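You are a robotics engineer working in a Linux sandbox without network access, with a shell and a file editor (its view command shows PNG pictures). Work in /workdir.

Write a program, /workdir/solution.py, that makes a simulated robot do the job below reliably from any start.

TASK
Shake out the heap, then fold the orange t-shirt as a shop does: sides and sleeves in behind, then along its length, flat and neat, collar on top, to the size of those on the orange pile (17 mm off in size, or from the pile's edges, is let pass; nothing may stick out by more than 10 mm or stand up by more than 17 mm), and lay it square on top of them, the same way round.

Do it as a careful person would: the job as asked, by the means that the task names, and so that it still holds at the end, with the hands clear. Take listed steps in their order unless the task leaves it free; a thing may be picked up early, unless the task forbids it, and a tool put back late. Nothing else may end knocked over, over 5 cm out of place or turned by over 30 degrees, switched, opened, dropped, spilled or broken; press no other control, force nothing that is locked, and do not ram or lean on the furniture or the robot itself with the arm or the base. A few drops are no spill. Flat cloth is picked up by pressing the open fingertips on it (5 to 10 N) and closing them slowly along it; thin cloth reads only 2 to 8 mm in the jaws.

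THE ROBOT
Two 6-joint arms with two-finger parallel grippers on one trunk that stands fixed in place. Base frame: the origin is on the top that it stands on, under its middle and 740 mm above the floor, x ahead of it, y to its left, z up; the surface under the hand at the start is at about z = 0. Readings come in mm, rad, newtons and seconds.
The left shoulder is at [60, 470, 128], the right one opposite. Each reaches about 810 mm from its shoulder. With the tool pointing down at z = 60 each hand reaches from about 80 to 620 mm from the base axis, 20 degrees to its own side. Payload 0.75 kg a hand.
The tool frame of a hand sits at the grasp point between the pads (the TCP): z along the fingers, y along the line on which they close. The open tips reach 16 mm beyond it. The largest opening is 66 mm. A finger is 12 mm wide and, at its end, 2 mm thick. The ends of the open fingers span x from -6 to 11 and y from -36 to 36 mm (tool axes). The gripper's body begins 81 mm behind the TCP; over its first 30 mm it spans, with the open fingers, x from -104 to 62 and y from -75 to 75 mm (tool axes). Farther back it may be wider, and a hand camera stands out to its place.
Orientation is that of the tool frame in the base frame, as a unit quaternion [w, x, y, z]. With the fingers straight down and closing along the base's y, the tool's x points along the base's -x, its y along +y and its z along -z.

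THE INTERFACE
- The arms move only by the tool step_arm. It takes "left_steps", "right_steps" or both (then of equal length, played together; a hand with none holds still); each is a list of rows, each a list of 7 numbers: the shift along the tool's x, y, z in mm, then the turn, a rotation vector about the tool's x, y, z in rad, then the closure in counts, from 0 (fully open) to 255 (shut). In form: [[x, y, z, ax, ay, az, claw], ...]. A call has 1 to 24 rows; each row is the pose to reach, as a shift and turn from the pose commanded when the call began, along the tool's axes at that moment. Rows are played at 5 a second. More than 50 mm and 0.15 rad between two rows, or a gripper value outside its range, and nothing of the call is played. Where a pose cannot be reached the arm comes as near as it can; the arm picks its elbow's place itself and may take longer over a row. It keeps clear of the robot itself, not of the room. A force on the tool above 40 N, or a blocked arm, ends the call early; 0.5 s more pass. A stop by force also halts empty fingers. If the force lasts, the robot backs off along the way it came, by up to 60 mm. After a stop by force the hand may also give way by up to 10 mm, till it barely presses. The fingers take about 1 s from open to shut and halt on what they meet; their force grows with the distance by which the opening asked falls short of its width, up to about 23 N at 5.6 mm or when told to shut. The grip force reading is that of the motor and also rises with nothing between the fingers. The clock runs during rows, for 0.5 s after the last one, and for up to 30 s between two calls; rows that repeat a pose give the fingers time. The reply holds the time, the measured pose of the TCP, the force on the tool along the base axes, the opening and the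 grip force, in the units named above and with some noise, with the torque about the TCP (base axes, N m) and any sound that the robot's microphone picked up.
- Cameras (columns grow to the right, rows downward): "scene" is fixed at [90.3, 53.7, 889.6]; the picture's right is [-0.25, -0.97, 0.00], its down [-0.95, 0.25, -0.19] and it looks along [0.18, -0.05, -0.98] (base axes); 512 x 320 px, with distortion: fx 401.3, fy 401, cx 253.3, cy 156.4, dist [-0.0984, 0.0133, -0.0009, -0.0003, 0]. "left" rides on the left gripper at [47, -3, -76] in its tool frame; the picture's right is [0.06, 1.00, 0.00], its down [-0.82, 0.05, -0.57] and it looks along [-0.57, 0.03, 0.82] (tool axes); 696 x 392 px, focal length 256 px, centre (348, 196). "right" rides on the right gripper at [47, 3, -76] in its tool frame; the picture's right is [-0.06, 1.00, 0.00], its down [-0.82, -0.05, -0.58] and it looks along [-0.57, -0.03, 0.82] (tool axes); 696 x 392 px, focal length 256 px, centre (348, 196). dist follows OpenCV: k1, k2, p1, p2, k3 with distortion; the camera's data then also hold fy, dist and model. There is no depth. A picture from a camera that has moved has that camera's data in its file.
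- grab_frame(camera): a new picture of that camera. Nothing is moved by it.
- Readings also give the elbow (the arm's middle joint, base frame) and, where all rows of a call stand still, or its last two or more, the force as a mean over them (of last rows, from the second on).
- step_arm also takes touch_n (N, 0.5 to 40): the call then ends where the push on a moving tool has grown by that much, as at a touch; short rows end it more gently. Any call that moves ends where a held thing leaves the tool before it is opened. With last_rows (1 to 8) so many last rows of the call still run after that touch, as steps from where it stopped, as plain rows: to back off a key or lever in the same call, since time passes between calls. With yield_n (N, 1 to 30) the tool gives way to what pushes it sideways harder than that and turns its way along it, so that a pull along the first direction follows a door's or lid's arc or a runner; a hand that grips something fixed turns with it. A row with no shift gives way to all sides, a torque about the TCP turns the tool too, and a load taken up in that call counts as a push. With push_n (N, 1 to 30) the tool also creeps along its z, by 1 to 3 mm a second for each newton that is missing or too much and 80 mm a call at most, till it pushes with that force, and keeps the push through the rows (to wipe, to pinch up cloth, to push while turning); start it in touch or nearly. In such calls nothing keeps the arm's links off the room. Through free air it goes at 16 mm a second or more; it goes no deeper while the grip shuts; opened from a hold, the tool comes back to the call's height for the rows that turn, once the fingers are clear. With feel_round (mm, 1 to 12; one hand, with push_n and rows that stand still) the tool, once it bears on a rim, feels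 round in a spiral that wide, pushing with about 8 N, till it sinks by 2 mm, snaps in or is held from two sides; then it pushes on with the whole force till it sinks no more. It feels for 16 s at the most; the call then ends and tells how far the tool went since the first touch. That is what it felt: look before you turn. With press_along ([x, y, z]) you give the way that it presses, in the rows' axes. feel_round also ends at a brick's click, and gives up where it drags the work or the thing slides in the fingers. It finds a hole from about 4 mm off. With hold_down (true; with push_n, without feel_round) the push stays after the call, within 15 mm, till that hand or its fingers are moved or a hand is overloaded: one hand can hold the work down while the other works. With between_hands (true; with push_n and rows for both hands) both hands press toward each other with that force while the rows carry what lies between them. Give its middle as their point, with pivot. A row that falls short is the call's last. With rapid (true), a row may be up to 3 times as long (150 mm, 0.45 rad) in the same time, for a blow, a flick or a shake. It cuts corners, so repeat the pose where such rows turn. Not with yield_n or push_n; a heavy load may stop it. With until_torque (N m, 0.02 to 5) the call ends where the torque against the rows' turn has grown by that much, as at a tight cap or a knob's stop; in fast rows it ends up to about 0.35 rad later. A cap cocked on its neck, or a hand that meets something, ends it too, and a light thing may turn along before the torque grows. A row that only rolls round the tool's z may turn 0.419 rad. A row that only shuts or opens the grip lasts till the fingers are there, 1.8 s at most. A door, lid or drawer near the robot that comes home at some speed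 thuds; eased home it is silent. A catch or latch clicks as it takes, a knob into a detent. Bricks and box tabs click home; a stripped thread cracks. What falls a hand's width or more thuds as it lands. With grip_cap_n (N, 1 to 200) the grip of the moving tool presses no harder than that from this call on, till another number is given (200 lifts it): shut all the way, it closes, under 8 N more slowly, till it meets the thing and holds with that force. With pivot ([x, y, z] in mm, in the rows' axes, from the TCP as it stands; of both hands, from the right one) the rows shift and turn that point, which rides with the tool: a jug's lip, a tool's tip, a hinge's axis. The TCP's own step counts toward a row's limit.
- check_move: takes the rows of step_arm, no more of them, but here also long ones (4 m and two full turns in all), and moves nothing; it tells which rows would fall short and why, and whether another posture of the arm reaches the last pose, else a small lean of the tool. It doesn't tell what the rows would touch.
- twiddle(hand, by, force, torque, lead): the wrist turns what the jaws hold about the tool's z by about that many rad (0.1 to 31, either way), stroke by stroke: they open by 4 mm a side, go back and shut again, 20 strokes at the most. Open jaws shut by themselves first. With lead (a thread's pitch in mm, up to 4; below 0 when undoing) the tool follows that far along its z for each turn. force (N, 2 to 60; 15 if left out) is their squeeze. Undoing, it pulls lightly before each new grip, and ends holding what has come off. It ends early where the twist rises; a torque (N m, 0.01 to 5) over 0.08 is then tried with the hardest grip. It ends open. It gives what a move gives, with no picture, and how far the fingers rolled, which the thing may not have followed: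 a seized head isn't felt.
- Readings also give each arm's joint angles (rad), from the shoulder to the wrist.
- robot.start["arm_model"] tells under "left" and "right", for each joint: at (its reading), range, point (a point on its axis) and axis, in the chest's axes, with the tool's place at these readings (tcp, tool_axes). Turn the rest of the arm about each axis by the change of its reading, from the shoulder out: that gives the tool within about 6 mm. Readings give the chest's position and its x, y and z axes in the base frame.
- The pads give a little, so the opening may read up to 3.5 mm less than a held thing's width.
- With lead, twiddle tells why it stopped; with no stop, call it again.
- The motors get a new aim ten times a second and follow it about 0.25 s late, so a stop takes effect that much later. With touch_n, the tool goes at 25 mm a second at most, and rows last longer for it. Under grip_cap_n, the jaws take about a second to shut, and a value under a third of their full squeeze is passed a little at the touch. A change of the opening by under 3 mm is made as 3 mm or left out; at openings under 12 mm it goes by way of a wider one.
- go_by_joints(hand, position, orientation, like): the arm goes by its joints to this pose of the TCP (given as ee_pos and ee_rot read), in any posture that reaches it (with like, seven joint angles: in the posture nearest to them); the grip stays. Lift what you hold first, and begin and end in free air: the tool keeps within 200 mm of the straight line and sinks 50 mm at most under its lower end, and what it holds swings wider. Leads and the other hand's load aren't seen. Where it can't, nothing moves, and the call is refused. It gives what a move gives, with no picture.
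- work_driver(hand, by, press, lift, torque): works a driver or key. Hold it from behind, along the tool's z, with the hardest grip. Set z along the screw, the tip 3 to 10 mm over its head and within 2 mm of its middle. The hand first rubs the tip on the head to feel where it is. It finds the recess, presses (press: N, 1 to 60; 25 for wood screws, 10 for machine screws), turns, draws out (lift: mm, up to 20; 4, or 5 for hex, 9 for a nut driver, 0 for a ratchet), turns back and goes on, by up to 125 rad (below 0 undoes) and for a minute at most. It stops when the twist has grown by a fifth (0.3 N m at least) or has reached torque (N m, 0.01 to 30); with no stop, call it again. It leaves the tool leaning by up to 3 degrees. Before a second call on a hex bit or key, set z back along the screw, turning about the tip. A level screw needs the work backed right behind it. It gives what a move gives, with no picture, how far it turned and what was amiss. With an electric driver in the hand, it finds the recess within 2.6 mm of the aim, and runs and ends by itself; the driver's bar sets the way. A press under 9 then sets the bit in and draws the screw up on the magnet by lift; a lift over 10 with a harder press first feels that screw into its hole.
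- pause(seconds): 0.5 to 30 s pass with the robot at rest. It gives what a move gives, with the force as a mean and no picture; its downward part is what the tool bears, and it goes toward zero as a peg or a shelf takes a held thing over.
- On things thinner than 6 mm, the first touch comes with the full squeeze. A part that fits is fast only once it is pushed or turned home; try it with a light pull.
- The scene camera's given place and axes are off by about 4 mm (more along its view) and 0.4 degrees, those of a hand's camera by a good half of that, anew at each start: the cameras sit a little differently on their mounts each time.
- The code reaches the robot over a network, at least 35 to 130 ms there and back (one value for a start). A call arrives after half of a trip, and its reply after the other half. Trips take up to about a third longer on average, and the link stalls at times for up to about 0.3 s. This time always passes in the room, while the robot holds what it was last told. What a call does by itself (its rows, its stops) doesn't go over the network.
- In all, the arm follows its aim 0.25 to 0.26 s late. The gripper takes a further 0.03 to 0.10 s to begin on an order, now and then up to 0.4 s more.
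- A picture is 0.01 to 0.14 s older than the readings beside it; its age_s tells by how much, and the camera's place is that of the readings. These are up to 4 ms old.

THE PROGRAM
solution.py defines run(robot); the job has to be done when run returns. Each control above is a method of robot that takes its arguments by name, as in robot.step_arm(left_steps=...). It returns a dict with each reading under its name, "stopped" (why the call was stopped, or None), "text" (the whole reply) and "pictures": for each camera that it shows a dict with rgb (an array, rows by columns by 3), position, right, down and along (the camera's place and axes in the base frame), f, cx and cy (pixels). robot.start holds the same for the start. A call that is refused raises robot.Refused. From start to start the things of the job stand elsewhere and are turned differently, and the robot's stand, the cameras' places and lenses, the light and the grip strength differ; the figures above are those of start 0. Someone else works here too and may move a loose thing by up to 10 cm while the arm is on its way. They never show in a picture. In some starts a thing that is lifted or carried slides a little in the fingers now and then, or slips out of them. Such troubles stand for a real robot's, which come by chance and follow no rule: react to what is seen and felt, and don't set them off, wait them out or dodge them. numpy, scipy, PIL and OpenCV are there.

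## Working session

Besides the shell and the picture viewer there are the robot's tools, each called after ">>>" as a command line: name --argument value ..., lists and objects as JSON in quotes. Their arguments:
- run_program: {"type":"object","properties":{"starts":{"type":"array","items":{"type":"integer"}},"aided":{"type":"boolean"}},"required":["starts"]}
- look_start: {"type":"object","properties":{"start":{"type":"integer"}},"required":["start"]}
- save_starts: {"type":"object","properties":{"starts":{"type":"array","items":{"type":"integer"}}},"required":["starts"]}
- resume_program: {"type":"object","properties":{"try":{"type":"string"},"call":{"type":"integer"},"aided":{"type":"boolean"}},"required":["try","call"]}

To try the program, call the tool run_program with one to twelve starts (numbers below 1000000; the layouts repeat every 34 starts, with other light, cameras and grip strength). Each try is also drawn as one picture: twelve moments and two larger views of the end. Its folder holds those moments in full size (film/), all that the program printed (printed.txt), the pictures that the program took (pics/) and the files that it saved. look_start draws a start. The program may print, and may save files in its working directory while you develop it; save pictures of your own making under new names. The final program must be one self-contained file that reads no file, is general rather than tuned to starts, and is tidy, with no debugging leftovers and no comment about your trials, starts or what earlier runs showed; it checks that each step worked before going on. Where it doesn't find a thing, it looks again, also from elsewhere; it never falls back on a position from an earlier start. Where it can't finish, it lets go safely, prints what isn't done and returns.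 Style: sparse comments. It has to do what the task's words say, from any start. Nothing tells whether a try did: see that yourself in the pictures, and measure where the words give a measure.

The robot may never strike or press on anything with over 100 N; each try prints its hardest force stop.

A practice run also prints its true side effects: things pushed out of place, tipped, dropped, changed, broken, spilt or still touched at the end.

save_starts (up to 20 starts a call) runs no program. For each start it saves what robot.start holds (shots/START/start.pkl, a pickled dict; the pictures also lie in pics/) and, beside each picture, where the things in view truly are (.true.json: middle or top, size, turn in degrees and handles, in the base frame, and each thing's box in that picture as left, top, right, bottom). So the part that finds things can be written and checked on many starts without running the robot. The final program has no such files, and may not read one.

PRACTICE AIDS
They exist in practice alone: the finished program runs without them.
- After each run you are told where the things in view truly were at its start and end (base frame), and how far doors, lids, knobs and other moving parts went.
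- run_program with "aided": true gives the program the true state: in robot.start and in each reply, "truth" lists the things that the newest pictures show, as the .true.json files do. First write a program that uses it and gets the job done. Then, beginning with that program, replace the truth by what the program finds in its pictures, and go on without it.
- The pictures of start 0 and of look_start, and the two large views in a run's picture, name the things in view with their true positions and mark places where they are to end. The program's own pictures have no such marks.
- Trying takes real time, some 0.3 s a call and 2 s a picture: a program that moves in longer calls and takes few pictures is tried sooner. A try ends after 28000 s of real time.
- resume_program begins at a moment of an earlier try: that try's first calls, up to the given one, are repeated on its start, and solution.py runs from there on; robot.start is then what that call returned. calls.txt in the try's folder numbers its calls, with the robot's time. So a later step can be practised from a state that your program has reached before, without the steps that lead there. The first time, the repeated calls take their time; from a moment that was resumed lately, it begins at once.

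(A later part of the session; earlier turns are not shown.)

>>> run_program --starts '[68,37,45,36,38,58,67,35,46,41,39,64]' --aided true

```text
start 68: the program ran to its end; ended at 180 s after 112 calls; force stops 0; side effects: none; picture: runs/016_start68/film.png
truly, at the start (base frame, mm): orange t-shirt middle [296.0, 54.0, 32.0], its own corners (two of the hem, then the upper outer ends) [[225.0, 17.0, 1.0], [288.0, 54.0, 1.0], [382.0, -17.0, 1.0], [214.0, 101.0, 1.0]], the middle of its top edge [382.0, 68.0, 5.0], 21% lying open; folded orange t-shirt middle [99.0, -257.0, 39.0], turned -95.0 degrees; folded orange t-shirt middle [109.0, -259.0, 18.0], turned -98.0 degrees; shirt board middle [96.0, -252.0, 4.0], turned -97.0 degrees
truly, at the end (base frame, mm): orange t-shirt middle [83.0, -243.0, 67.0], its own corners (two of the hem, then the upper outer ends) [[142.0, -176.0, 52.0], [157.0, -334.0, 53.0], [191.0, -264.0, 58.0], [82.0, -256.0, 75.0]], the middle of its top edge [210.0, -225.0, 52.0], 29% lying open; folded orange t-shirt middle [98.0, -259.0, 39.0], turned -96.0 degrees; folded orange t-shirt middle [109.0, -259.0, 18.0], turned -98.0 degrees; shirt board middle [96.0, -252.0, 4.0], turned -97.0 degrees

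start 37: the program ran to its end; ended at 179 s after 102 calls; force stops 0; side effects: none; picture: runs/016_start37/film.png
truly, at the start (base frame, mm): orange t-shirt middle [389.0, 28.0, 32.0], its own corners (two of the hem, then the upper outer ends) [[313.0, 4.0, 1.0], [382.0, 29.0, 1.0], [462.0, -57.0, 1.0], [317.0, 89.0, 1.0]], the middle of its top edge [477.0, 26.0, 5.0], 21% lying open; folded orange t-shirt middle [150.0, -202.0, 39.0], turned -83.0 degrees; folded orange t-shirt middle [162.0, -193.0, 18.0], turned -85.0 degrees; shirt board middle [147.0, -198.0, 4.0], turned -84.0 degrees
truly, at the end (base frame, mm): orange t-shirt middle [179.0, 177.0, 28.0], its own corners (two of the hem, then the upper outer ends) [[280.0, 170.0, 1.0], [195.0, 228.0, 1.0], [240.0, 126.0, 19.0], [203.0, 141.0, 12.0]], the middle of its top edge [241.0, 165.0, 1.0], 18% lying open; folded orange t-shirt middle [151.0, -244.0, 39.0], turned -84.0 degrees; folded orange t-shirt middle [163.0, -216.0, 18.0], turned -87.0 degrees
Trouble: an arm did not get where it should.
Not done: the shirt does not lie neatly folded on the pile.

start 45: the program ran to its end; ended at 160 s after 89 calls; force stops 2, the hardest at 52 N; side effects: none; picture: runs/016_start45/film.png
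truly, at the start (base frame, mm): orange t-shirt middle [365.0, 75.0, 32.0], its own corners (two of the hem, then the upper outer ends) [[286.0, 82.0, 1.0], [359.0, 79.0, 1.0], [399.0, -31.0, 1.0], [322.0, 159.0, 1.0]], the middle of its top edge [445.0, 39.0, 5.0], 20% lying open; folded orange t-shirt middle [181.0, -209.0, 39.0], turned -94.0 degrees; folded orange t-shirt middle [191.0, -210.0, 18.0], turned -97.0 degrees; shirt board middle [178.0, -204.0, 4.0], turned -95.0 degrees
truly, at the end (base frame, mm): orange t-shirt middle [277.0, 65.0, 14.0], its own corners (two of the hem, then the upper outer ends) [[385.0, 92.0, 43.0], [236.0, 153.0, 20.0], [326.0, 95.0, 7.0], [265.0, 36.0, 12.0]], the middle of its top edge [310.0, 177.0, 2.0], 30% lying open; folded orange t-shirt middle [179.0, -219.0, 39.0], turned -95.0 degrees; folded orange t-shirt middle [189.0, -221.0, 18.0], turned -98.0 degrees; shirt board middle [176.0, -215.0, 4.0], turned -96.0 degrees
Trouble: an arm did not get where it should.
Not done: the shirt does not lie neatly folded on the pile.

start 36: the program ran to its end; ended at 210 s after 131 calls; force stops 0; side effects: none; picture: runs/016_start36/film.png
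truly, at the start (base frame, mm): orange t-shirt middle [260.0, 128.0, 32.0], its own corners (two of the hem, then the upper outer ends) [[181.0, 114.0, 1.0], [252.0, 131.0, 1.0], [322.0, 36.0, 1.0], [195.0, 198.0, 1.0]], the middle of its top edge [346.0, 117.0, 5.0], 21% lying open; folded orange t-shirt middle [15.0, -248.0, 39.0], turned -92.0 degrees; folded orange t-shirt middle [25.0, -247.0, 18.0], turned -94.0 degrees; shirt board middle [12.0, -243.0, 4.0], turned -93.0 degrees
truly, at the end (base frame, mm): orange t-shirt middle [-1.0, -237.0, 61.0], its own corners (two of the hem, then the upper outer ends) [[25.0, -123.0, 10.0], [67.0, -317.0, 55.0], [106.0, -269.0, 56.0], [30.0, -236.0, 55.0]], the middle of its top edge [134.0, -237.0, 45.0], 33% lying open

start 38: the program ran to its end; ended at 220 s after 133 calls; force stops 0; side effects: none; picture: runs/016_start38/film.png
truly, at the start (base frame, mm): orange t-shirt middle [225.0, 64.0, 32.0], its own corners (two of the hem, then the upper outer ends) [[149.0, 87.0, 1.0], [220.0, 69.0, 1.0], [237.0, -47.0, 1.0], [200.0, 155.0, 1.0]], the middle of its top edge [296.0, 13.0, 5.0], 21% lying open; folded orange t-shirt middle [-7.0, -217.0, 39.0], turned -73.0 degrees; folded orange t-shirt middle [2.0, -206.0, 18.0], turned -75.0 degrees
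truly, at the end (base frame, mm): orange t-shirt middle [4.0, -234.0, 58.0], its own corners (two of the hem, then the upper outer ends) [[62.0, -76.0, 10.0], [121.0, -266.0, 44.0], [62.0, -207.0, 61.0], [39.0, -217.0, 57.0]], the middle of its top edge [113.0, -250.0, 44.0], 32% lying open

start 58: the program ran to its end; ended at 153 s after 81 calls; force stops 1, the hardest at 40 N; side effects: shirt is still touched; picture: runs/016_start58/film.png
truly, at the start (base frame, mm): orange t-shirt middle [156.0, 54.0, 32.0], its own corners (two of the hem, then the upper outer ends) [[76.0, 49.0, 1.0], [149.0, 58.0, 1.0], [206.0, -45.0, 1.0], [100.0, 131.0, 1.0]], the middle of its top edge [240.0, 32.0, 5.0], 21% lying open
truly, at the end (base frame, mm): orange t-shirt middle [179.0, 139.0, 18.0], its own corners (two of the hem, then the upper outer ends) [[113.0, 110.0, 34.0], [-11.0, 90.0, 19.0], [263.0, 230.0, 20.0], [225.0, 187.0, 19.0]], the middle of its top edge [139.0, 133.0, 4.0], 27% lying open
Trouble: an arm did not get where it should.
Not done: the shirt does not lie neatly folded on the pile.

start 67: the program ran to its end; ended at 177 s after 98 calls; force stops 0; side effects: none; picture: runs/016_start67/film.png
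truly, at the start (base frame, mm): orange t-shirt middle [199.0, 62.0, 32.0], its own corners (two of the hem, then the upper outer ends) [[120.0, 62.0, 1.0], [193.0, 66.0, 1.0], [243.0, -40.0, 1.0], [149.0, 142.0, 1.0]], the middle of its top edge [282.0, 35.0, 5.0], 21% lying open; folded orange t-shirt middle [-23.0, -249.0, 39.0], turned -87.0 degrees; folded orange t-shirt middle [-12.0, -244.0, 18.0], turned -89.0 degrees
truly, at the end (base frame, mm): orange t-shirt middle [303.0, -14.0, 25.0], its own corners (two of the hem, then the upper outer ends) [[382.0, -21.0, 2.0], [315.0, 24.0, 5.0], [350.0, -46.0, 36.0], [403.0, -54.0, 1.0]], the middle of its top edge [332.0, 25.0, 2.0], 23% lying open
Trouble: the shirt slipped out of a hand.
Not done: the shirt does not lie neatly folded on the pile.

start 35: the program ran to its end; ended at 183 s after 107 calls; force stops 1, the hardest at 40 N; side effects: none; picture: runs/016_start35/film.png
truly, at the start (base frame, mm): orange t-shirt middle [114.0, 34.0, 32.0], its own corners (two of the hem, then the upper outer ends) [[191.0, 16.0, 1.0], [119.0, 29.0, 1.0], [94.0, 143.0, 1.0], [145.0, -56.0, 1.0]], the middle of its top edge [39.0, 80.0, 5.0], 21% lying open; folded orange t-shirt middle [345.0, 298.0, 39.0], turned 71.0 degrees; folded orange t-shirt middle [335.0, 295.0, 18.0], turned 69.0 degrees; shirt board middle [346.0, 292.0, 4.0], turned 70.0 degrees
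truly, at the end (base frame, mm): orange t-shirt middle [334.0, -10.0, 29.0], its own corners (two of the hem, then the upper outer ends) [[367.0, -67.0, 2.0], [375.0, -33.0, 5.0], [417.0, -68.0, 1.0], [313.0, 0.0, 6.0]], the middle of its top edge [431.0, -23.0, 8.0], 21% lying open; folded orange t-shirt middle [345.0, 298.0, 39.0], turned 71.0 degrees; folded orange t-shirt middle [335.0, 295.0, 18.0], turned 69.0 degrees; shirt board middle [346.0, 292.0, 4.0], turned 70.0 degrees
Trouble: the fingers did not get the cloth.
Not done: the shirt does not lie neatly folded on the pile.

start 46: the program ran to its end; ended at 192 s after 116 calls; force stops 0; side effects: none; picture: runs/016_start46/film.png
truly, at the start (base frame, mm): orange t-shirt middle [171.0, -88.0, 32.0], its own corners (two of the hem, then the upper outer ends) [[251.0, -87.0, 1.0], [177.0, -92.0, 1.0], [126.0, 13.0, 1.0], [223.0, -168.0, 1.0]], the middle of its top edge [87.0, -62.0, 5.0], 21% lying open; folded orange t-shirt middle [321.0, 254.0, 39.0], turned 95.0 degrees; folded orange t-shirt middle [309.0, 246.0, 18.0], turned 93.0 degrees; shirt board middle [325.0, 249.0, 4.0], turned 94.0 degrees
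truly, at the end (base frame, mm): orange t-shirt middle [328.0, 245.0, 62.0], its own corners (two of the hem, then the upper outer ends) [[260.0, 346.0, 53.0], [275.0, 142.0, 15.0], [242.0, 246.0, 57.0], [292.0, 238.0, 60.0]], the middle of its top edge [214.0, 238.0, 55.0], 31% lying open; folded orange t-shirt middle [323.0, 256.0, 39.0], turned 93.0 degrees; folded orange t-shirt middle [309.0, 246.0, 18.0], turned 93.0 degrees; shirt board middle [325.0, 249.0, 4.0], turned 94.0 degrees

start 41: the program ran to its end; ended at 110 s after 58 calls; force stops 3, the hardest at 54 N; side effects: none; picture: runs/016_start41/film.png
truly, at the start (base frame, mm): orange t-shirt middle [65.0, -168.0, 32.0], its own corners (two of the hem, then the upper outer ends) [[143.0, -151.0, 1.0], [72.0, -170.0, 1.0], [0.0, -77.0, 1.0], [131.0, -235.0, 1.0]], the middle of its top edge [-22.0, -158.0, 5.0], 21% lying open; folded orange t-shirt middle [315.0, 154.0, 39.0], turned 83.0 degrees; folded orange t-shirt middle [305.0, 157.0, 18.0], turned 81.0 degrees; shirt board middle [317.0, 149.0, 4.0], turned 82.0 degrees
truly, at the end (base frame, mm): orange t-shirt middle [188.0, -228.0, 8.0], its own corners (two of the hem, then the upper outer ends) [[182.0, 18.0, 2.0], [65.0, -101.0, 6.0], [276.0, -336.0, 5.0], [400.0, -206.0, 15.0]], the middle of its top edge [172.0, -292.0, 2.0], 59% lying open; folded orange t-shirt middle [315.0, 154.0, 39.0], turned 83.0 degrees; folded orange t-shirt middle [305.0, 157.0, 18.0], turned 81.0 degrees
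Trouble: an arm did not get where it should.
Trouble: an arm did not get where it should.
Not done: the shirt does not lie neatly folded on the pile.

start 39: the program ran to its end; ended at 231 s after 142 calls; force stops 0; side effects: none; picture: runs/016_start39/film.png
truly, at the start (base frame, mm): orange t-shirt middle [167.0, -41.0, 32.0], its own corners (two of the hem, then the upper outer ends) [[244.0, -19.0, 1.0], [175.0, -43.0, 1.0], [98.0, 46.0, 1.0], [238.0, -104.0, 1.0]], the middle of its top edge [80.0, -36.0, 5.0], 21% lying open; folded orange t-shirt middle [341.0, 236.0, 39.0], turned 116.0 degrees; folded orange t-shirt middle [334.0, 231.0, 18.0], turned 113.0 degrees; shirt board middle [346.0, 233.0, 4.0], turned 114.0 degrees
truly, at the end (base frame, mm): orange t-shirt middle [328.0, 235.0, 62.0], its own corners (two of the hem, then the upper outer ends) [[254.0, 93.0, 19.0], [210.0, 249.0, 64.0], [302.0, 300.0, 51.0], [241.0, 212.0, 62.0]], the middle of its top edge [250.0, 219.0, 74.0], 32% lying open; folded orange t-shirt middle [341.0, 236.0, 39.0], turned 116.0 degrees; folded orange t-shirt middle [334.0, 231.0, 18.0], turned 113.0 degrees; shirt board middle [346.0, 233.0, 4.0], turned 114.0 degrees

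start 64: the program ran to its end; ended at 201 s after 126 calls; force stops 0; side effects: none; picture: runs/016_start64/film.png
truly, at the start (base frame, mm): orange t-shirt middle [166.0, 14.0, 32.0], its own corners (two of the hem, then the upper outer ends) [[240.0, -15.0, 1.0], [170.0, 8.0, 1.0], [161.0, 125.0, 1.0], [185.0, -79.0, 1.0]], the middle of its top edge [98.0, 69.0, 5.0], 21% lying open; folded orange t-shirt middle [327.0, 384.0, 39.0], turned 89.0 degrees; folded orange t-shirt middle [317.0, 382.0, 18.0], turned 86.0 degrees; shirt board middle [330.0, 379.0, 4.0], turned 88.0 degrees
truly, at the end (base frame, mm): orange t-shirt middle [346.0, 341.0, 51.0], its own corners (two of the hem, then the upper outer ends) [[278.0, 452.0, 52.0], [284.0, 282.0, 22.0], [269.0, 338.0, 56.0], [301.0, 366.0, 54.0]], the middle of its top edge [221.0, 345.0, 51.0], 32% lying open; folded orange t-shirt middle [335.0, 395.0, 39.0], turned 91.0 degrees; folded orange t-shirt middle [317.0, 382.0, 18.0], turned 86.0 degrees; shirt board middle [330.0, 379.0, 4.0], turned 88.0 degrees
```

```bash
cd /workdir; for d in runs/016_*; do echo "#### $d"; grep -v '^\[t=\|truth' $d/log.txt | cut -c1-220 | tr '\n' ';' | sed 's/  */ /g' | cut -c1-2300; echo; done
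```

```text
#### runs/016_start35
VAR {'tilt': 0.1, 'width': 58, 'lean': 0.3, 'inset': 19, 'run': 35, 'rounds': 2}; TIGHT right -16 row 0 [[384.0, -478.0, 196.0]];collar lines [0.0095, 0.0266];pile hand [ 347. -294.] -2.767 scene [ 344. -297.] -2.793 1.0;room 546.0 False mirrored True; place [183. -29.] 0.35 cost 2; place [282. -63.] 0.13 cost 10; place [290. -75.] 0.0 cost 27;== heap 4; strain 0; align left [2. 8.] rim 1.0; align right [-2. 4.] rim 4.5;GRIP left op 3.2 in 17 side -2;GRIP right op 4.5 in 19 side 0;== dropped 5; strain 1; align right [-4. 8.] rim 0.4;GRIP right op 2.5 in 16 side 1;== flat 6;fit 0.86 [267. -97.] 0.12;neckline 0.0;line -74 collar 107 length 406; strain 0; align right [-2. 2.] rim 0.2; align left [4. 8.] rim 0.5;GRIP right op 4.7 in 18 side -1;GRIP left op 2.6 in 16 side 0; stretch 387 -0.6; stretch 390 5.6;== flat 7;fit 0.86 [273. -86.] 0.08;neckline 0.0 collar 121;hem corner 233 cuff 307; strain 0; align right [4. 4.] rim 1.7; align left [8. 4.] rim -0.9;GRIP right op 2.3 in 12 side 0;GRIP left op 2.3 in 14 side 2;== strip 8;strip 429 185; strain 0; align right [4. 2.] rim 0.5; align left [-4. -4.] rim None;GRIP right op 4.0 in 18 side 3;GRIP left op 4.4 in 13 side -2;== dragged 9;drag 190 moved 190 27;collar lines [0.0092, 0.0267];pile hand [ 347. -294.] -2.767 scene [ 344. -297.] -2.793 1.0;== stack 11;stack 221 207;landing short 0 0 cost 18; strain 8; sight {'right': ([451.0, -340.0, 62.0], [-3.0, 9.0], np.float64(-2.778)), 'left': ([399.0, -197.0, 62.0], [-8.0, -4.0], np.float64(-2.744))}; strain 5; align right [12. 4.] rim 0.9; align left [-16. -6.] rim 1.0;GRIP right op 7.0 in 22 side 2;GRIP left op 0.0 in 15 side 5; strain 4; align left [-16. -6.] rim 0.2;GRIP left op 0.0 in 14 side -4; strain 1; align left [-16. -6.] rim None;GRIP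 left op 0.0 in 17 side 0;TROUBLE the fingers did not get the cloth; TIGHT right -44 row 5 [[286.0, 5.0, 114.0]]; TIGHT gap -27 row 7 [[210.0, -62.0, 45.0], [252.0, 5.0, 64.0]]; ! left hand out of reach, approached as far as the arm can: row 6 (row 6: joint 6 at its end (1 is at the shoulder); short by 4.0 mm and 0.017 rad); TIGHT gap -17 row 1 [[210.0, -62.0, 45.0], [296.0, 2.0, 107.0]]; ! stops so far: 1, the hardest at 40 N; ! stopped in row 6 (right hand): the force on the tool passed its limit at 40 N (the readings are from

#### runs/016_start36
VAR {'tilt': 0.3, 'width': 58, 'lean': 0.3, 'inset': 19, 'run': 10, 'rounds': 2}; TIGHT left -11 row 0 [[378.0, 387.0, 228.0]];collar lines [0.0106, 0.032];pile hand [ 34. -248.] -0.033 scene [ 9. -240.] -0.078 0.7;room 594.0 True mirrored False; place [165. -47.] 0.35 cost 3; place [ 332. -127.] 0.0 cost 10; place [258. -93.] 0.0 cost 42;== heap 4; strain 0; align left [ 0. -6.] rim 1.5; align right [ 1. -12.] rim 4.0;GRIP left op 3.1 in 15 side 1;GRIP right op 3.5 in 21 side 0;== dropped 5; strain 0; align right [3. 0.] rim -0.7;GRIP right op 3.1 in 14 side 2;== flat 6;fit 0.82 [ 270. -168.] -0.2;neckline 0.034;line -82 collar 115 length 404; strain 0; align right [ -7. -10.] rim -0.1; align left [ 2. -6.] rim -1.0;GRIP right op 2.4 in 19 side -1;GRIP left op 3.1 in 17 side -1; stretch 386 -0.5; stretch 388 5.0;== flat 7;fit 0.89 [248. -85.] 0.02;neckline 0.0 collar 117;hem corner 235 cuff 318; strain 0; align right [ 1. -10.] rim None; align left [ 2. -8.] rim -1.9;GRIP right op 2.4 in 13 side -2;GRIP left op 2.4 in 13 side 1;== strip 8;strip 433 192; strain 2; align right [ -3. -10.] rim 0.5; align left [ -2. -14.] rim None;GRIP right op 5.2 in 17 side 3;GRIP left op 4.2 in 13 side -2;== dragged 9;drag 90 moved 101 14;collar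 lines [0.0107, 0.0318];pile hand [ 32. -250.] -0.043 scene [ 8. -242.] -0.088 0.69;== stack 11;stack 231 199;landing short 0 0 cost 37; strain 33; TIGHT left -5 row 16 [[-21.0, -88.0, 180.0]]; ! right hand out of reach, approached as far as the arm can: row 11 (row 11: the arm can't take that pose from this posture; short by 24.0 mm and 0.035 rad); TIGHT left -12 row 5 [[-21.0, -88.0, 123.0]]; ! right hand out of reach, approached as far as the arm can: row 1 (row 1: the arm can't take that pose from this posture; short by 30.0 mm and 0.052 rad);landing short 0 60 cost 41; strain 12; sight {'left': ([-10.0, -162.0, 62.0], [10.0, -9.0], np.float64(-0.11)), 'right': ([-24.0, -322.0, 62.0], [4.0, 22.0], np.float64(-0.107))}; strain 8; align left [ 2. -12.] rim 0.5; align right [-8. 4.] rim 0.9;GRIP left op 6.6 in 20 side -2;GRIP right op 2.4 in 14 side 6;== hung 12;== landed 13;== laid 14; strain 0; sight {'right': ([-80.0, -234.0, 58.0], [13.0, 7.0], np.float64(-0.043))}; strain 0;GRIP right op 7.0 in 18 side 1;== pulled 15;== end 16;

#### runs/016_start37
VAR {'tilt': 0.3, 'width': 58, 'lean': 0.3, 'inset': 19, 'run': 35, 'rounds': 2}; TIGHT left -9 row 0 [[376.0, 293.0, 228.0]];collar lines [0.0309, 0.0114];pile hand [ 129. -215.] 0.186 scene [ 160. -200.] 0.119 1.0;room 776.0 True mirrored False; place [201. -47.] 0.35 cost 1; place [300. -45.] 0.2 cost 12; place [276. -61.] -0.13 cost 38;== heap 4; strain 1; align left [-8. 0.] rim 2.2; align right [-10. -0.] rim 4.4;GRIP left op 3.4 in 19 side -1;GRIP right op 3.1 in 12 side 1;== dropped 5; strain 1; align right [-10. -4.] rim 0.0;GRIP right op 2.5 in 15 side 3;== flat 6;fit 0.86 [284. -86.] 0.16;neckline 0.0559;line -63 collar 96 length 407; strain 0; align right [-10. -2.] rim -0.5; align left [-6. 2.] rim -2.0;GRIP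 right op 3.4 in 18 side -1;GRIP left op 3.1 in 17 side 0; stretch 387 0.1; stretch 390 6.4;== flat 7;fit 0.86 [278. -53.] -0.11;neckline 0.004 collar 116;hem corner 251 cuff 316; strain 1; align right [-16. -0.] rim -2.5; align left [-8. -0.] rim -0.6;GRIP right op 2.9 in 12 side -1;GRIP left op 3.8 in 14 side 0;== strip 8;strip 435 177; strain 0; align right [-10. -0.] rim -0.1; align left [-9. -8.] rim None;GRIP right op 6.3 in 18 side 0;GRIP left op 4.8 in 15 side -3;== dragged 9;drag 110 moved 117 29;collar lines [0.0337, 0.015];pile hand [ 140. -252.] 1.724 scene [ 161. -238.] 1.634 0.94;== stack 11;stack 221 186;landing short 0 180 cost 66; strain 21; sight {'right': ([82.0, -148.0, 62.0], [-17.0, -23.0], np.float64(1.671)), 'left': ([225.0, -139.0, 62.0], [1.0, -12.0], np.float64(1.731))}; strain 7; align right [-8. -6.] rim 0.0; align left [-21. -8.] rim -1.5;GRIP right op 7.1 in 22 side -5;GRIP left op 1.7 in 17 side 1; TIGHT right -43 row 4 [[353.0, 129.0, 310.0]]; ! right hand out of reach, approached as far as the arm can: row 5 (row 5: joint 6 at its end (1 is at the shoulder); short by 4.0 mm and 0.035 rad); TIGHT right -28 row 0 [[350.0, 130.0, 283.0]]; ! right hand out of reach, approached as far as the arm can: row 1 (row 1: joint 6 at its end (1 is at the shoulder); short by 4.0 mm and 0.052 rad);TROUBLE an arm did not get where it should; ! right hand out of reach, approached as far as the arm can: row 1 (row 1: joint 6 at its end (1 is at the shoulder); short by 32.0 mm and 0.07 rad);

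#### runs/016_start38
VAR {'tilt': 0.1, 'width': 58, 'lean': 0.3, 'inset': 19, 'run': 35, 'rounds': 2};collar lines [0.0294, 0.01];pile hand [ -14. -227.] 0.365 scene [ -19. -217.] 0.312 0.61;room 542.0 True mirrored False; place [115. -47.] 0.35 cost 6; place [282. -63.] 0.13 cost 10; place [204. -75.] 0.27 cost 39;== heap 4; strain 0; align left [4. 8.] rim 1.5; align right [ 4. -8.] rim 3.4;GRIP left op 2.4 in 17 side 1;GRIP right op 3.1 in 21 side -1;== dropped 5; strain 0; align right [4. 0.] rim 1.3;GRIP right op 2.4 in 13 side 1;== flat 6;fit 0.77 [241. -95.] 0.0;neckline 0.0332;line -70 collar 124 length 394; strain 0; align right [ 2. -6.] rim -0.1; align left [4. 6.] rim 1.5;GRIP right op 5.0 in 19 side 1;GRIP left op 3.1 in 17 side -1; stretch 380 -0.0; stretch 384 4.1; stretch 393 6.5; TIGHT right 1 row 1 [[107.0, -89.0, -1.0]];== flat 7;fit 0.92 [182. -86.] 0.24;neckline 0.0046 collar 113;hem corner 242 cuff 324; strain 0; align right [ 2. -6.] rim -0.2; align left [-0. 4.] rim None;GRIP right op 2.4 in 13 side -1;GRIP left op 3.1 in 14 side 2;== strip 8;strip 437 181; strain 5; align right [ 2. -2.] rim 0.5; align left [ 8. -1.] rim 1.7;GRIP right op 5.5 in 18 side 3;GRIP left op 6.7 in 15 side 2;== dragged 9;drag 130 moved 136 15;collar lines [0.0374, 0.0102];pile hand [ -23. -238.] 0.256 scene [ -22. -228.] 0.211 0.6;== stack 11;stack 211 197;landing short 0 100 cost 46; strain 16; sight {'left': ([-24.0, -148.0, 62.0], [-4.0, 2.0], np.float64(0.211)), 'right': ([9.0, -301.0, 62.0], [-15.0, -18.0], np.float64(0.166))}; strain 4; align left [7. 3.] rim -0.0; align right [-2. -4.] rim -1.3;GRIP left op 2.6 in 19 side 1;GRIP right op 7.7 in 22 side -3;== hung 12;== landed 13;== laid 14; strain 0; sight {'right': ([-110.0, -246.0, 58.0], [8.0, -11.0], np.float64(0.223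))}; strain 0;GRIP right op 0.0 in 19 side 2; strain 0;GRIP right op 2.6 in 22 side 2;== pulled 15;== end 16;

#### runs/016_start39
VAR {'tilt': 0.1, 'width': 58, 'lean': 0.3, 'inset': 19, 'run': 10, 'rounds': 2};collar lines [0.0327, 0.0098];pile hand [ 350. -214.] 2.775 scene [ 344. -238.] 2.719 1.0;room 548.0 False mirrored True; place [201. -47.] 0.35 cost 4; place [282. -63.] 0.13 cost 10; place [272. -57.] -0.07 cost 31;== heap 4; strain 0; align left [0. 2.] rim 1.0; align right [-16. 16.] rim None;GRIP left op 2.9 in 18 side 3;GRIP right op 2.6 in 16 side 0;== dropped 5; strain 1; align right [-10. 22.] rim 1.2;GRIP right op 4.2 in 15 side 2;== flat 6;fit 0.84 [285. -87.] 0.15;neckline 0.0111;line -62 collar 95 length 401; strain 0; align right [-4. 16.] rim 1.5; align left [ 0. -0.] rim None;GRIP right op 3.6 in 17 side -1;GRIP left op 3.2 in 17 side 0; stretch 359 0.6; stretch 371 7.1;== flat 7;fit 0.86 [275. -66.] -0.03;neckline 0.0481 collar 106;line -73 collar 106 length 406; strain 0; align right [-2. 16.] rim 0.5; align left [-2. 2.] rim 1.0;GRIP right op 3.1 in 18 side -1;GRIP left op 3.6 in 17 side -1; stretch 366 -0.4; stretch 370 6.0;== flat 8;fit 0.8 [283. -67.] 0.08;neckline 0.0 collar 114;hem corner 249 cuff 274; strain 1; align right [-0. 18.] rim 1.5; align left [-1. -8.] rim -2.1;GRIP right op 2.1 in 11 side 0;GRIP left op 2.2 in 12 side 1;== strip 9;strip 432 191; strain 0; align right [-0. 18.] rim 0.1; align left [-15. -5.] rim 0.9;GRIP right op 3.2 in 19 side 4;GRIP left op 3.1 in 14 side -1;== dragged 10;drag 170 moved 173 27;collar lines [0.0336, 0.0102];pile hand [ 348. -214.] 2.771 scene [ 344. -238.] 2.722 1.0;== stack 12;stack 221 207;landing short 0 120 cost 44; strain 11; sight {'right': ([279.0, -298.0, 62.0], [25.0, -0.0], np.float64(2.79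)), 'left': ([343.0, -153.0, 62.0], [3.0, -0.0], np.float64(2.7))}; strain 1; align right [ 6. 18.] rim 0.9; align left [-9. -9.] rim 1.7;GRIP right op 7.9 in 22 side 1;GRIP left op 3.4 in 18 side 1;== hung 13;== landed 14;== laid 15; strain 0; sight {'right': ([426.0, -274.0, 58.0], [-4.0, -0.0], np.float64(2.726))}; strain 0;GRIP right op 3.2 in 18 side -2;== pulled 16;== end 17;

#### runs/016_start41
VAR {'tilt': 0.5, 'width': 58, 'lean': 0.3, 'inset': 19, 'run': 35, 'rounds': 2}; TIGHT left -16 row 0 [[384.0, 478.0, 196.0]];collar lines [0.0104, 0.0303];pile hand [ 341. -166.] -3.064 scene [ 310. -150.] -3.019 1.0;room 496.0 False mirrored True; place [165. -97.] 0.35 cost 11; place [282. -27.] 0.13 cost 21; place [158. 75.] -0.33 cost 55;== heap 4; strain 13; ! left hand out of reach, approached as far as the arm can: row 20 (row 20: the arm would meet the robot's body; short by 23.0 mm and 0.0 rad); ! left hand out of reach, approached as far as the arm can: row 1 (row 1: the arm would meet the robot's body; short by 15.0 mm and 0.017 rad);TROUBLE an arm did not get where it should; ! stops so far: 1, the hardest at 40 N; ! stopped in row 6 (left hand): the force on the tool passed its limit at 40 N (the readings are from after the stop) (hand on the robot's body); the commanded pose is now the measured one; ! left hand out of reach, approached as far as the arm can: row 1 (row 1: the arm would meet the robot's body; short by 14.0 mm and 0.017 rad); ! stops so far: 1, the hardest at 40 N; ! left hand out of reach, approached as far as the arm can: row 2 (row 2: the arm would meet the robot's body; short by 5.0 mm and 0.0 rad); ! stops so far: 2, the hardest at 45 N; ! stopped in row 2 (left hand): the force on the tool passed its limit at 45 N (the readings are from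 after the stop) (hand on the robot's body); the commanded pose is now the measured one; ! stops so far: 2, the hardest at 45 N;== heap 5; strain 13; ! stops so far: 2, the hardest at 45 N; align left [ 0. -6.] rim 1.0; align right [6. 0.] rim 1.0; ! stops so far: 2, the hardest at 45 N; ! stops so far: 2, the hardest at 45 N;GRIP left op 2.9 in 15 side -7;GRIP right op 2.5 in 20 side 3; ! stops so far: 2, the hardest at 45 N; ! stops so far: 2, the hardest at 45 N; ! stops so far: 2, the hardest at 45 N; ! stops so far: 2, the hardest at 45 N; ! stops so far: 2, the hardest at 45 N;== dropped 6; strain 0; ! stops so far: 2, the hardest at 45 N; align right [2. 6.] rim -0.5; ! stops so far: 2, the hardest at 45 N; ! stops so far: 2, the hardest at 45 N;GRIP right op 2.9 in 14 side 3; ! stops so far: 2, the hardest at 45 N; ! stops so far: 2, the hardest at 45 N; ! stops so far: 2, the hardest

#### runs/016_start45
VAR {'tilt': 0.5, 'width': 58, 'lean': 0.3, 'inset': 19, 'run': 10, 'rounds': 2};collar lines [0.0107, 0.0295];pile hand [ 180. -191.] -0.063 scene [ 180. -200.] -0.07 1.0;room 740.0 True mirrored False; place [201. -47.] 0.35 cost 1; place [364. -63.] -0.27 cost 20; place [272. -75.] -0.14 cost 36;== heap 4; strain 0; align left [-2. -6.] rim 1.0; align right [2. 0.] rim None;GRIP left op 3.2 in 16 side -2;GRIP right op 4.3 in 19 side -4;== dropped 5; strain 1; align right [-10. 4.] rim -0.8;GRIP right op 3.1 in 14 side 4;== flat 6;fit 0.64 [ 256. -102.] -0.53;neckline 0.0487;line -70 collar 132 length 367; strain 0; align right [-6. 4.] rim -1.2; align left [-2. -4.] rim -0.8;GRIP right op 4.8 in 18 side 2;GRIP left op 3.5 in 15 side -1; stretch 342 0.9; stretch 353 6.6;== flat 7;fit 0.82 [212. -86.] -0.3;neckline 0.0061 collar 124;hem corner 205 cuff 320; strain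 2; align right [-4. 2.] rim -5.0; align left [ -2. -12.] rim 1.1;GRIP right op 2.5 in 14 side -2;GRIP left op 3.0 in 11 side -1;== strip 8;strip 427 192; strain 0; align right [-2. -2.] rim 0.5; align left [-13. 1.] rim 1.6;GRIP right op 3.5 in 17 side 1;GRIP left op 4.2 in 15 side -3;== dragged 9;drag 130 moved 128 29;collar lines [0.0117, 0.0308];pile hand [ 178. -209.] -0.039 scene [ 178. -210.] -0.08 1.0;== stack 11;stack 223 208;landing short 0 0 cost 10; strain 6; sight {'left': ([100.0, -121.0, 62.0], [-0.0, -11.0], np.float64(-0.155)), 'right': ([87.0, -290.0, 62.0], [-7.0, 12.0], np.float64(-0.099))}; strain 11; ! stops so far: 1, the hardest at 52 N; ! stopped in row 21 (left hand): the force on the tool passed its limit at 52 N (the readings are from after the stop) (hand on the other arm); the commanded pose is now the measured one; ! stops so far: 2, the hardest at 52 N; ! stopped in row 3 (left hand): the force on the tool passed its limit at 47 N (the readings are from after the stop) (hand on the other arm); the commanded pose is now the measured one;TROUBLE an arm did not get where it should; ! stops so far: 2, the hardest at 52 N; ! stops so far: 2, the hardest at 52 N;

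#### runs/016_start46
VAR {'tilt': 0.3, 'width': 58, 'lean': 0.3, 'inset': 19, 'run': 10, 'rounds': 2};collar lines [0.0282, 0.0104];pile hand [ 323. -252.] 3.054 scene [ 319. -258.] 3.058 0.98;room 548.0 False mirrored True; place [183. -11.] 0.35 cost 3; place [282. -63.] 0.13 cost 10; place [290. -75.] 0.0 cost 27; hidden [114. 112.]; hidden [111. 112.];== heap 4; strain 0; align left [ 2. 10.] rim 2.4; align right [0. 0.] rim 5.4; ! stopped in row 11 (right hand): the held thing left the tool; the commanded pose is now the measured one;GRIP left op 3.3 in 16 side 0;GRIP right op 4.6 in 20 side 5;== dropped 5; strain 2; align right [4. 2.] rim 0.5;GRIP right op 3.0 in 14 side 2;== flat 6;fit 0.85 [ 256. -104.] 0.03;neckline 0.0;line -72 collar 105 length 405; strain 0; align right [2. 4.] rim 0.5; align left [-2. 6.] rim None;GRIP right op 4.0 in 19 side 1;GRIP left op 3.3 in 17 side -1; stretch 381 -0.5; stretch 384 6.2;== flat 7;fit 0.87 [274. -83.] 0.06;neckline 0.0 collar 101;hem corner 235 cuff 318; strain 0; align right [4. 6.] rim -1.1; align left [4. 8.] rim -1.7;GRIP right op 2.6 in 14 side -2;GRIP left op 3.0 in 13 side 1;== strip 8;strip 430 188; strain 0; align right [6. 4.] rim -0.4; align left [0. 0.] rim 0.6;GRIP right op 4.3 in 18 side 2;GRIP left op 5.3 in 15 side -2;== dragged 9;drag 190 moved 189 29;collar lines [0.0307, 0.0102];pile hand [ 323. -252.] 3.058 scene [ 319. -258.] 3.058 0.98;== stack 11;stack 218 193;landing short 0 0 cost 18; strain 14; sight {'right': ([397.0, -342.0, 62.0], [0.0, 20.0], np.float64(3.035)), 'left': ([410.0, -188.0, 62.0], [-7.0, -0.0], np.float64(3.099))}; strain 2; align right [4. 6.] rim 0.7; align left [-4. 0.] rim -1.1;GRIP right op 5.6 in 23 side -1;GRIP left op 2.6 in 14 side 7;== hung 12;== landed 13;== laid 14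;== end 15;

#### runs/016_start58
VAR {'tilt': 0.3, 'width': 58, 'lean': 0.3, 'inset': 19, 'run': 10, 'rounds': 2};collar lines [0.0287, 0.0144];pile hand [-102. -258.] 0.354 scene [-100. -235.] 0.316 0.65;room 492.0 True mirrored False; place [ 65. -29.] 0.35 cost 9; place [ 232. -109.] 0.0 cost 12; place [190. -75.] 0.27 cost 38;== heap 4; strain 0; align left [ 4. -6.] rim 0.5; align right [ 2. -6.] rim 3.4;GRIP left op 3.1 in 17 side -5;GRIP right op 5.1 in 16 side 2;== dropped 5; strain 2; align right [ 2. -8.] rim 4.5;GRIP right op 2.0 in 15 side 1; hidden [52. 22.];== flat 6;fit 0.72 [ 171. -146.] -0.06;neckline 0.0301;line -70 collar 74 length 408; strain 0; align right [ 4. -6.] rim -0.3; align left [ 4. -6.] rim None;GRIP right op 3.1 in 17 side 0;GRIP left op 3.1 in 16 side -1; stretch 386 0.1; stretch 388 5.0;== flat 7;fit 0.81 [177. -71.] 0.39;neckline 0.0 collar 126;hem corner 233 cuff 274; strain 0; align right [ 0. -6.] rim -0.0; align left [ 6. -8.] rim -0.5;GRIP right op 3.1 in 13 side 0;GRIP left op 3.4 in 14 side 1;== strip 8;strip 427 180; strain 5; align right [ 2. -4.] rim 1.0; align left [-14. -14.] rim 1.5;GRIP right op 3.7 in 16 side 0;GRIP left op 4.4 in 14 side 0;== dragged 9;drag 150 moved 166 13; TIGHT left 0 row 8 [[78.0, 2.0, 139.0]]; ! left hand out of reach, approached as far as the arm can: row 8 (row 8: the arm would meet the robot's body; short by 5.0 mm and 0.052 rad); TIGHT left -22 row 0 [[78.0, 10.0, 117.0]]; ! left hand out of reach, approached as far as the arm can: row 1 (row 1: the arm would meet the robot's body; short by 28.0 mm and 0.122 rad);TROUBLE an arm did not get where it should; TIGHT gap -13 row 7 [[9.0, 53.0, 30.0], [154.0, 131.0, 30.0]]; ! left hand out of reach, approached as far as the arm can: row 8 (row 8: the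 arm would meet the robot's body; short by 5.0 mm and 0.0 rad); TIGHT gap -13 row 5 [[11.0, 50.0, 150.0], [154.0, 131.0, 150.0]]; ! stops so far: 1, the hardest at 40 N; ! stopped in row 3 (right hand): the force on the tool passed its limit at 40 N (the readings are from after the stop) (hand on the other arm); the commanded pose is now the measured one; ! stops so far: 1, the hardest at 40 N;

#### runs/016_start64
VAR {'tilt': 0.3, 'width': 58, 'lean': 0.3, 'inset': 19, 'run': 35, 'rounds': 2}; TIGHT right -16 row 0 [[384.0, -477.0, 197.0]];collar lines [0.0094, 0.0294];pile hand [ 304. -364.] -3.053 scene [ 328. -397.] -3.109 1.0;room 550.0 False mirrored True; place [197. -61.] 0.35 cost 1; place [ 264. -109.] 0.0 cost 9; place [290. -75.] 0.0 cost 27;== heap 4; strain 0; align left [ 2. 20.] rim 2.0; align right [8. 4.] rim 3.2;GRIP left op 2.2 in 18 side -3;GRIP right op 4.4 in 18 side 0;== dropped 5; strain 0; align right [ 4. -2.] rim -0.7;GRIP right op 3.3 in 15 side 0;== flat 6;fit 0.8 [ 229. -153.] -0.09;neckline 0.0;line -70 collar 73 length 400; strain 0; align right [2. 8.] rim 0.5; align left [-4. 16.] rim None;GRIP right op 4.4 in 17 side 0;GRIP left op 4.2 in 17 side 1; stretch 381 -0.6; stretch 385 4.9;== flat 7;fit 0.8 [261. -85.] -0.03;neckline 0.0 collar 125;hem corner 222 cuff 303; strain 0; align right [ 4. 12.] rim 0.7; align left [ 2. 12.] rim -1.2;GRIP right op 2.9 in 14 side -2;GRIP left op 3.3 in 12 side 1;== strip 8;strip 420 185; strain 0; align right [10. 4.] rim 2.1; align left [ 2. 18.] rim 0.5;GRIP right op 3.3 in 17 side 1;GRIP left op 3.7 in 15 side -2;== dragged 9;drag 170 moved 160 29;collar lines [0.0093, 0.0301];pile hand [ 304. -364.] -3.053 scene [ 328. -397.] -3.109 1.0;== stack 11;stack 224 201;landing short -120 0 cost 67; strain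 11; sight {'right': ([412.0, -356.0, 62.0], [8.0, 40.0], np.float64(-3.147)), 'left': ([407.0, -194.0, 62.0], [-10.0, 17.0], np.float64(-3.109))}; strain 1; align right [ 2. 10.] rim 0.2; align left [-4. 16.] rim 0.4;GRIP right op 6.8 in 21 side -2;GRIP left op 4.2 in 17 side 0;== hung 12; TIGHT left -13 row 3 [[203.0, -182.0, 235.0]];== landed 13;== laid 14; strain 0; sight {'right': ([331.0, -480.0, 58.0], [7.0, 37.0], np.float64(-3.049))}; strain 0;GRIP right op 4.2 in 22 side 0;== pulled 15;== end 16;

#### runs/016_start67
VAR {'tilt': 0.5, 'width': 58, 'lean': 0.3, 'inset': 19, 'run': 35, 'rounds': 2};collar lines [0.032, 0.011];pile hand [ -39. -246.] 0.09 scene [ -22. -238.] 0.019 0.94;room 586.0 True mirrored False; place [165. -47.] 0.35 cost 4; place [ 264. -109.] 0.0 cost 10; place [240. -75.] 0.0 cost 42;== heap 4; strain 0; align left [-4. -4.] rim 2.0; align right [ 2. -6.] rim 4.3;GRIP left op 2.5 in 18 side 3;GRIP right op 5.6 in 22 side 1;== dropped 5; strain 1; align right [-10. -4.] rim -0.7;GRIP right op 2.5 in 15 side 3;== flat 6;fit 0.9 [ 188. -165.] -0.19;neckline 0.0304;line -62 collar 95 length 408; strain 0; align right [-18. -6.] rim -0.5; align left [4. 0.] rim -0.7;GRIP right op 3.8 in 19 side 1;GRIP left op 2.9 in 17 side -1; stretch 397 -0.3; stretch 400 4.7; ! left hand out of reach, approached as far as the arm can: row 4 (row 4: the arm would meet the robot's body; short by 5.0 mm and 0.035 rad); ! stops so far: 1; ! stopped in row 4 (left hand): the arm was blocked (arm near the robot's body); the commanded pose is now the measured one; ! stops so far: 1; ! stops so far: 1;== flat 7;fit 0.88 [216. -64.] 0.01;neckline 0.0 collar 115;hem corner 226 cuff 306; strain 0; ! stops so far: 1; align right [ 4. -6.] rim -2.4; align left [ 6. -4.]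 rim -0.4; ! stops so far: 1; ! stops so far: 1;GRIP right op 2.3 in 15 side -2;GRIP left op 2.9 in 14 side 1; ! stops so far: 1; ! stops so far: 1; ! stops so far: 1; ! stops so far: 1; ! stops so far: 1;== strip 8;strip 430 188; strain 0; ! stops so far: 1; align right [ 4. -10.] rim 0.8; align left [ -1. -14.] rim None; ! stops so far: 1; ! stops so far: 1;GRIP right op 4.7 in 16 side 3;GRIP left op 5.8 in 15 side -1; ! stops so far: 1;== dragged 9;drag 90 moved 93 27; ! stops so far: 1; ! stops so far: 1; ! stops so far: 1; ! stops so far: 1; ! stops so far: 1;collar lines [0.031, 0.0108]; ! stops so far: 1;pile hand [ -39. -245.] 0.116 scene [ -22. -238.] 0.015 0.95;== stack 11;stack 220 203;landing short 0 100 cost 48; strain 14; ! stops so far: 1; ! stops so far: 1; sight {'left': ([-8.0, -157.0, 62.0], [-14.0, -11.0], np.float64(0.052)), 'right': ([-5.0, -321.0, 62.0], [-28.0, -6.0], np.float64(-0.034))}; ! stops so far: 1; strain 1; ! stops so far: 1; align left [ 11. -10.] rim 0.4; align right [-12. -10.] r

#### runs/016_start68
VAR {'tilt': 0.1, 'width': 58, 'lean': 0.3, 'inset': 19, 'run': 10, 'rounds': 2};collar lines [0.0103, 0.0318];pile hand [ 102. -273.] -0.007 scene [ 99. -248.] -0.089 0.97;room 650.0 True mirrored False; place [197. -61.] 0.35 cost 1; place [282. -63.] 0.13 cost 10; place [290. -93.] 0.0 cost 36;== heap 4; strain 0; align left [-4. -8.] rim 2.5; align right [ -1. -12.] rim 5.0; ! stopped in row 9 (right hand): the held thing left the tool; the commanded pose is now the measured one;GRIP left op 3.6 in 20 side -6;GRIP right op 3.2 in 16 side 1;== dropped 5; strain 0; align right [ -1. -16.] rim -0.9;GRIP right op 2.5 in 16 side 0;== flat 6;fit 0.74 [257. -86.] 0.02;neckline 0.0504;line -71 collar 104 length 402; strain 0; align right [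 -5. -14.] rim 0.1; align left [ -2. -12.] rim 1.7;GRIP right op 4.0 in 19 side 1;GRIP left op 2.9 in 17 side -2; stretch 380 -0.4; stretch 382 6.2;== flat 7;fit 0.89 [276. -84.] -0.02;neckline 0.0081 collar 122;hem corner 239 cuff 327; strain 0; align right [-5. -8.] rim -1.5; align left [ -8. -16.] rim 0.5;GRIP right op 2.2 in 13 side -2;GRIP left op 2.9 in 14 side 1;== strip 8;strip 436 187; strain 0; align right [ -1. -14.] rim 0.5; align left [-10. -12.] rim 0.5;GRIP right op 3.2 in 17 side 2;GRIP left op 4.0 in 12 side -3;== dragged 9;drag 110 moved 106 29;collar lines [0.0107, 0.0324];pile hand [ 102. -273.] -0.007 scene [ 99. -248.] -0.089 0.97;== stack 11;stack 222 190;landing short 0 0 cost 16; strain 12; sight {'left': ([21.0, -165.0, 62.0], [4.0, -12.0], np.float64(-0.134)), 'right': ([8.0, -317.0, 62.0], [16.0, 6.0], np.float64(-0.037))}; strain 10; align left [-12. -12.] rim None; align right [ -3. -16.] rim -0.2;GRIP left op 7.6 in 21 side -3;GRIP right op 2.5 in 20 side 1;== hung 12;== landed 13;== laid 14;== end 15;
```

View /workdir/runs/016_start68/film.png

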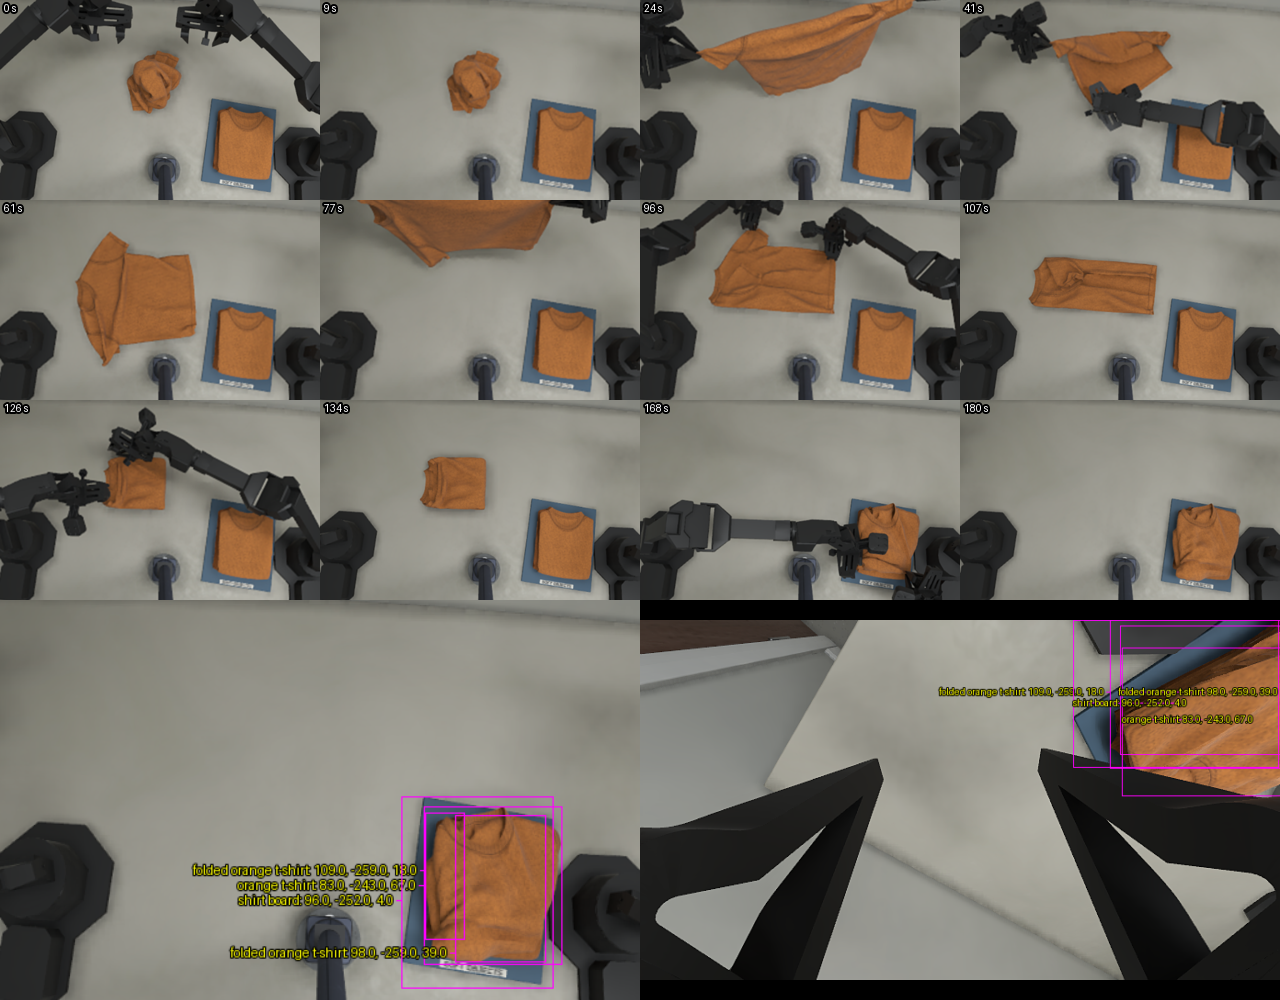

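```bash
cd /workdir && cat tools/mont.py tools/geo.py; ls runs/016_start68/pics | tr '\n' ' '; ls runs/016_start68/film runs/016_start68
```

```text
import cv2,numpy as np,sys
def mont(ims,cols,out,labels=None,scale=1):
    ims=[cv2.resize(i,None,fx=scale,fy=scale,interpolation=cv2.INTER_AREA if scale<1 else cv2.INTER_CUBIC) if scale!=1 else i.copy() for i in ims]
    h=max(i.shape[0] for i in ims);w=max(i.shape[1] for i in ims)
    rows=(len(ims)+cols-1)//cols
    M=np.zeros((rows*h,cols*w,3),np.uint8)
    for k,i in enumerate(ims):
        if labels: cv2.putText(i,str(labels[k]),(4,14),0,0.45,(0,255,255),1,cv2.LINE_AA)
        M[k//cols*h:k//cols*h+i.shape[0],k%cols*w:k%cols*w+i.shape[1]]=i
    cv2.imwrite(out,M)
if __name__=='__main__':
    out=sys.argv[1];cols=int(sys.argv[2]);sc=float(sys.argv[3]);fs=sys.argv[4:]
    mont([cv2.imread(f) for f in fs],cols,out,['/'.join(f.split('/')[-3:]).replace('pics/','') for f in fs],sc)
import numpy as np,cv2,json,pickle
def project(c,P):
    P=np.asarray(P,float)-np.asarray(c['position'])
    x=P@np.asarray(c['right']);y=P@np.asarray(c['down']);z=P@np.asarray(c['along'])
    z=np.where(z<1,np.nan,z)
    x=x/z;y=y/z
    if 'dist' in c and c['dist'] is not None:
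        k1,k2,p1,p2,k3=c['dist'];r2=x*x+y*y
        g=1+k1*r2+k2*r2*r2+k3*r2**3
        g=np.where(r2>1.8,np.nan,g)
        x,y=x*g+2*p1*x*y+p2*(r2+2*x*x),y*g+p1*(r2+2*y*y)+2*p2*x*y
    return np.stack([c['f']*x+c['cx'],c.get('fy',c['f'])*y+c['cy']],-1)
def top(c,rgb,z=0,x0=-350,x1=750,y0=-800,y1=800,res=2.5,grid=True):
    xs=np.arange(x1,x0,-res);ys=np.arange(y1,y0,-res)
    X,Y=np.meshgrid(xs,ys,indexing='ij')
    uv=np.nan_to_num(project(c,np.stack([X,Y,np.full_like(X,z)],-1)),nan=-99).astype(np.float32)
    im=cv2.remap(rgb,uv[...,0],uv[...,1],cv2.INTER_CUBIC)
    if grid:
        for x in range(int(np.ceil(x0/100))*100,int(x1),100):
            for y in range(int(np.ceil(y0/100))*100,int(y1),100):
                cv2.circle(im,(int((y1-y)/res),int((x1-x)/res)),2 if x==0 or y==0 else 1,(0,255,0),-1)
    return im
def load(p):
    c=json.load(open(p.replace('.png','.json')));return c,cv2.imread(p)
000_left.json 000_left.png 000_right.json 000_right.png 000_scene.json 000_scene.png 002_scene.json 002_scene.png 003_scene.json 003_scene.png 005_right.json 005_right.png 008_scene.json 008_scene.png 009_scene.json 009_scene.png 011_left.json 011_left.png 012_right.json 012_right.png 017_left.json 017_left.png 018_right.json 018_right.png 026_scene.json 026_scene.png 028_right.json 028_right.png 032_right.json 032_right.png 043_scene.json 043_scene.png 045_right.json 045_right.png 046_left.json 046_left.png 050_right.json 050_right.png 051_left.json 051_left.png 063_scene.json 063_scene.png 065_right.json 065_right.png 066_left.json 066_left.png 070_right.json 070_right.png 071_left.json 071_left.png 079_scene.json 079_scene.png 081_right.json 081_right.png 082_left.json 082_left.png 086_right.json 086_right.png 087_left.json 087_left.png 089_scene.json 089_scene.png 096_right.json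 096_right.png 099_scene.json 099_scene.png 100_scene.json 100_scene.png 102_left.json 102_left.png 103_right.json 103_right.png 108_left.json 108_left.png 109_right.json 109_right.png 113_left.json 113_left.png 114_right.json 114_right.png 117_scene.json 117_scene.png 122_scene.json 122_scene.png 123_left.json 123_left.png 124_right.json 124_right.png 128_scene.json 128_scene.png 130_right.json 130_right.png 132_scene.json 132_scene.png runs/016_start68:
calls.txt
data.jsonl
film
film.png
log.txt
pics
printed.txt
solution.py

runs/016_start68/film:
00_0s.png
01_9s.png
02_24s.png
03_41s.png
04_61s.png
05_77s.png
06_96s.png
07_107s.png
08_126s.png
09_134s.png
10_168s.png
11_180s.png
```

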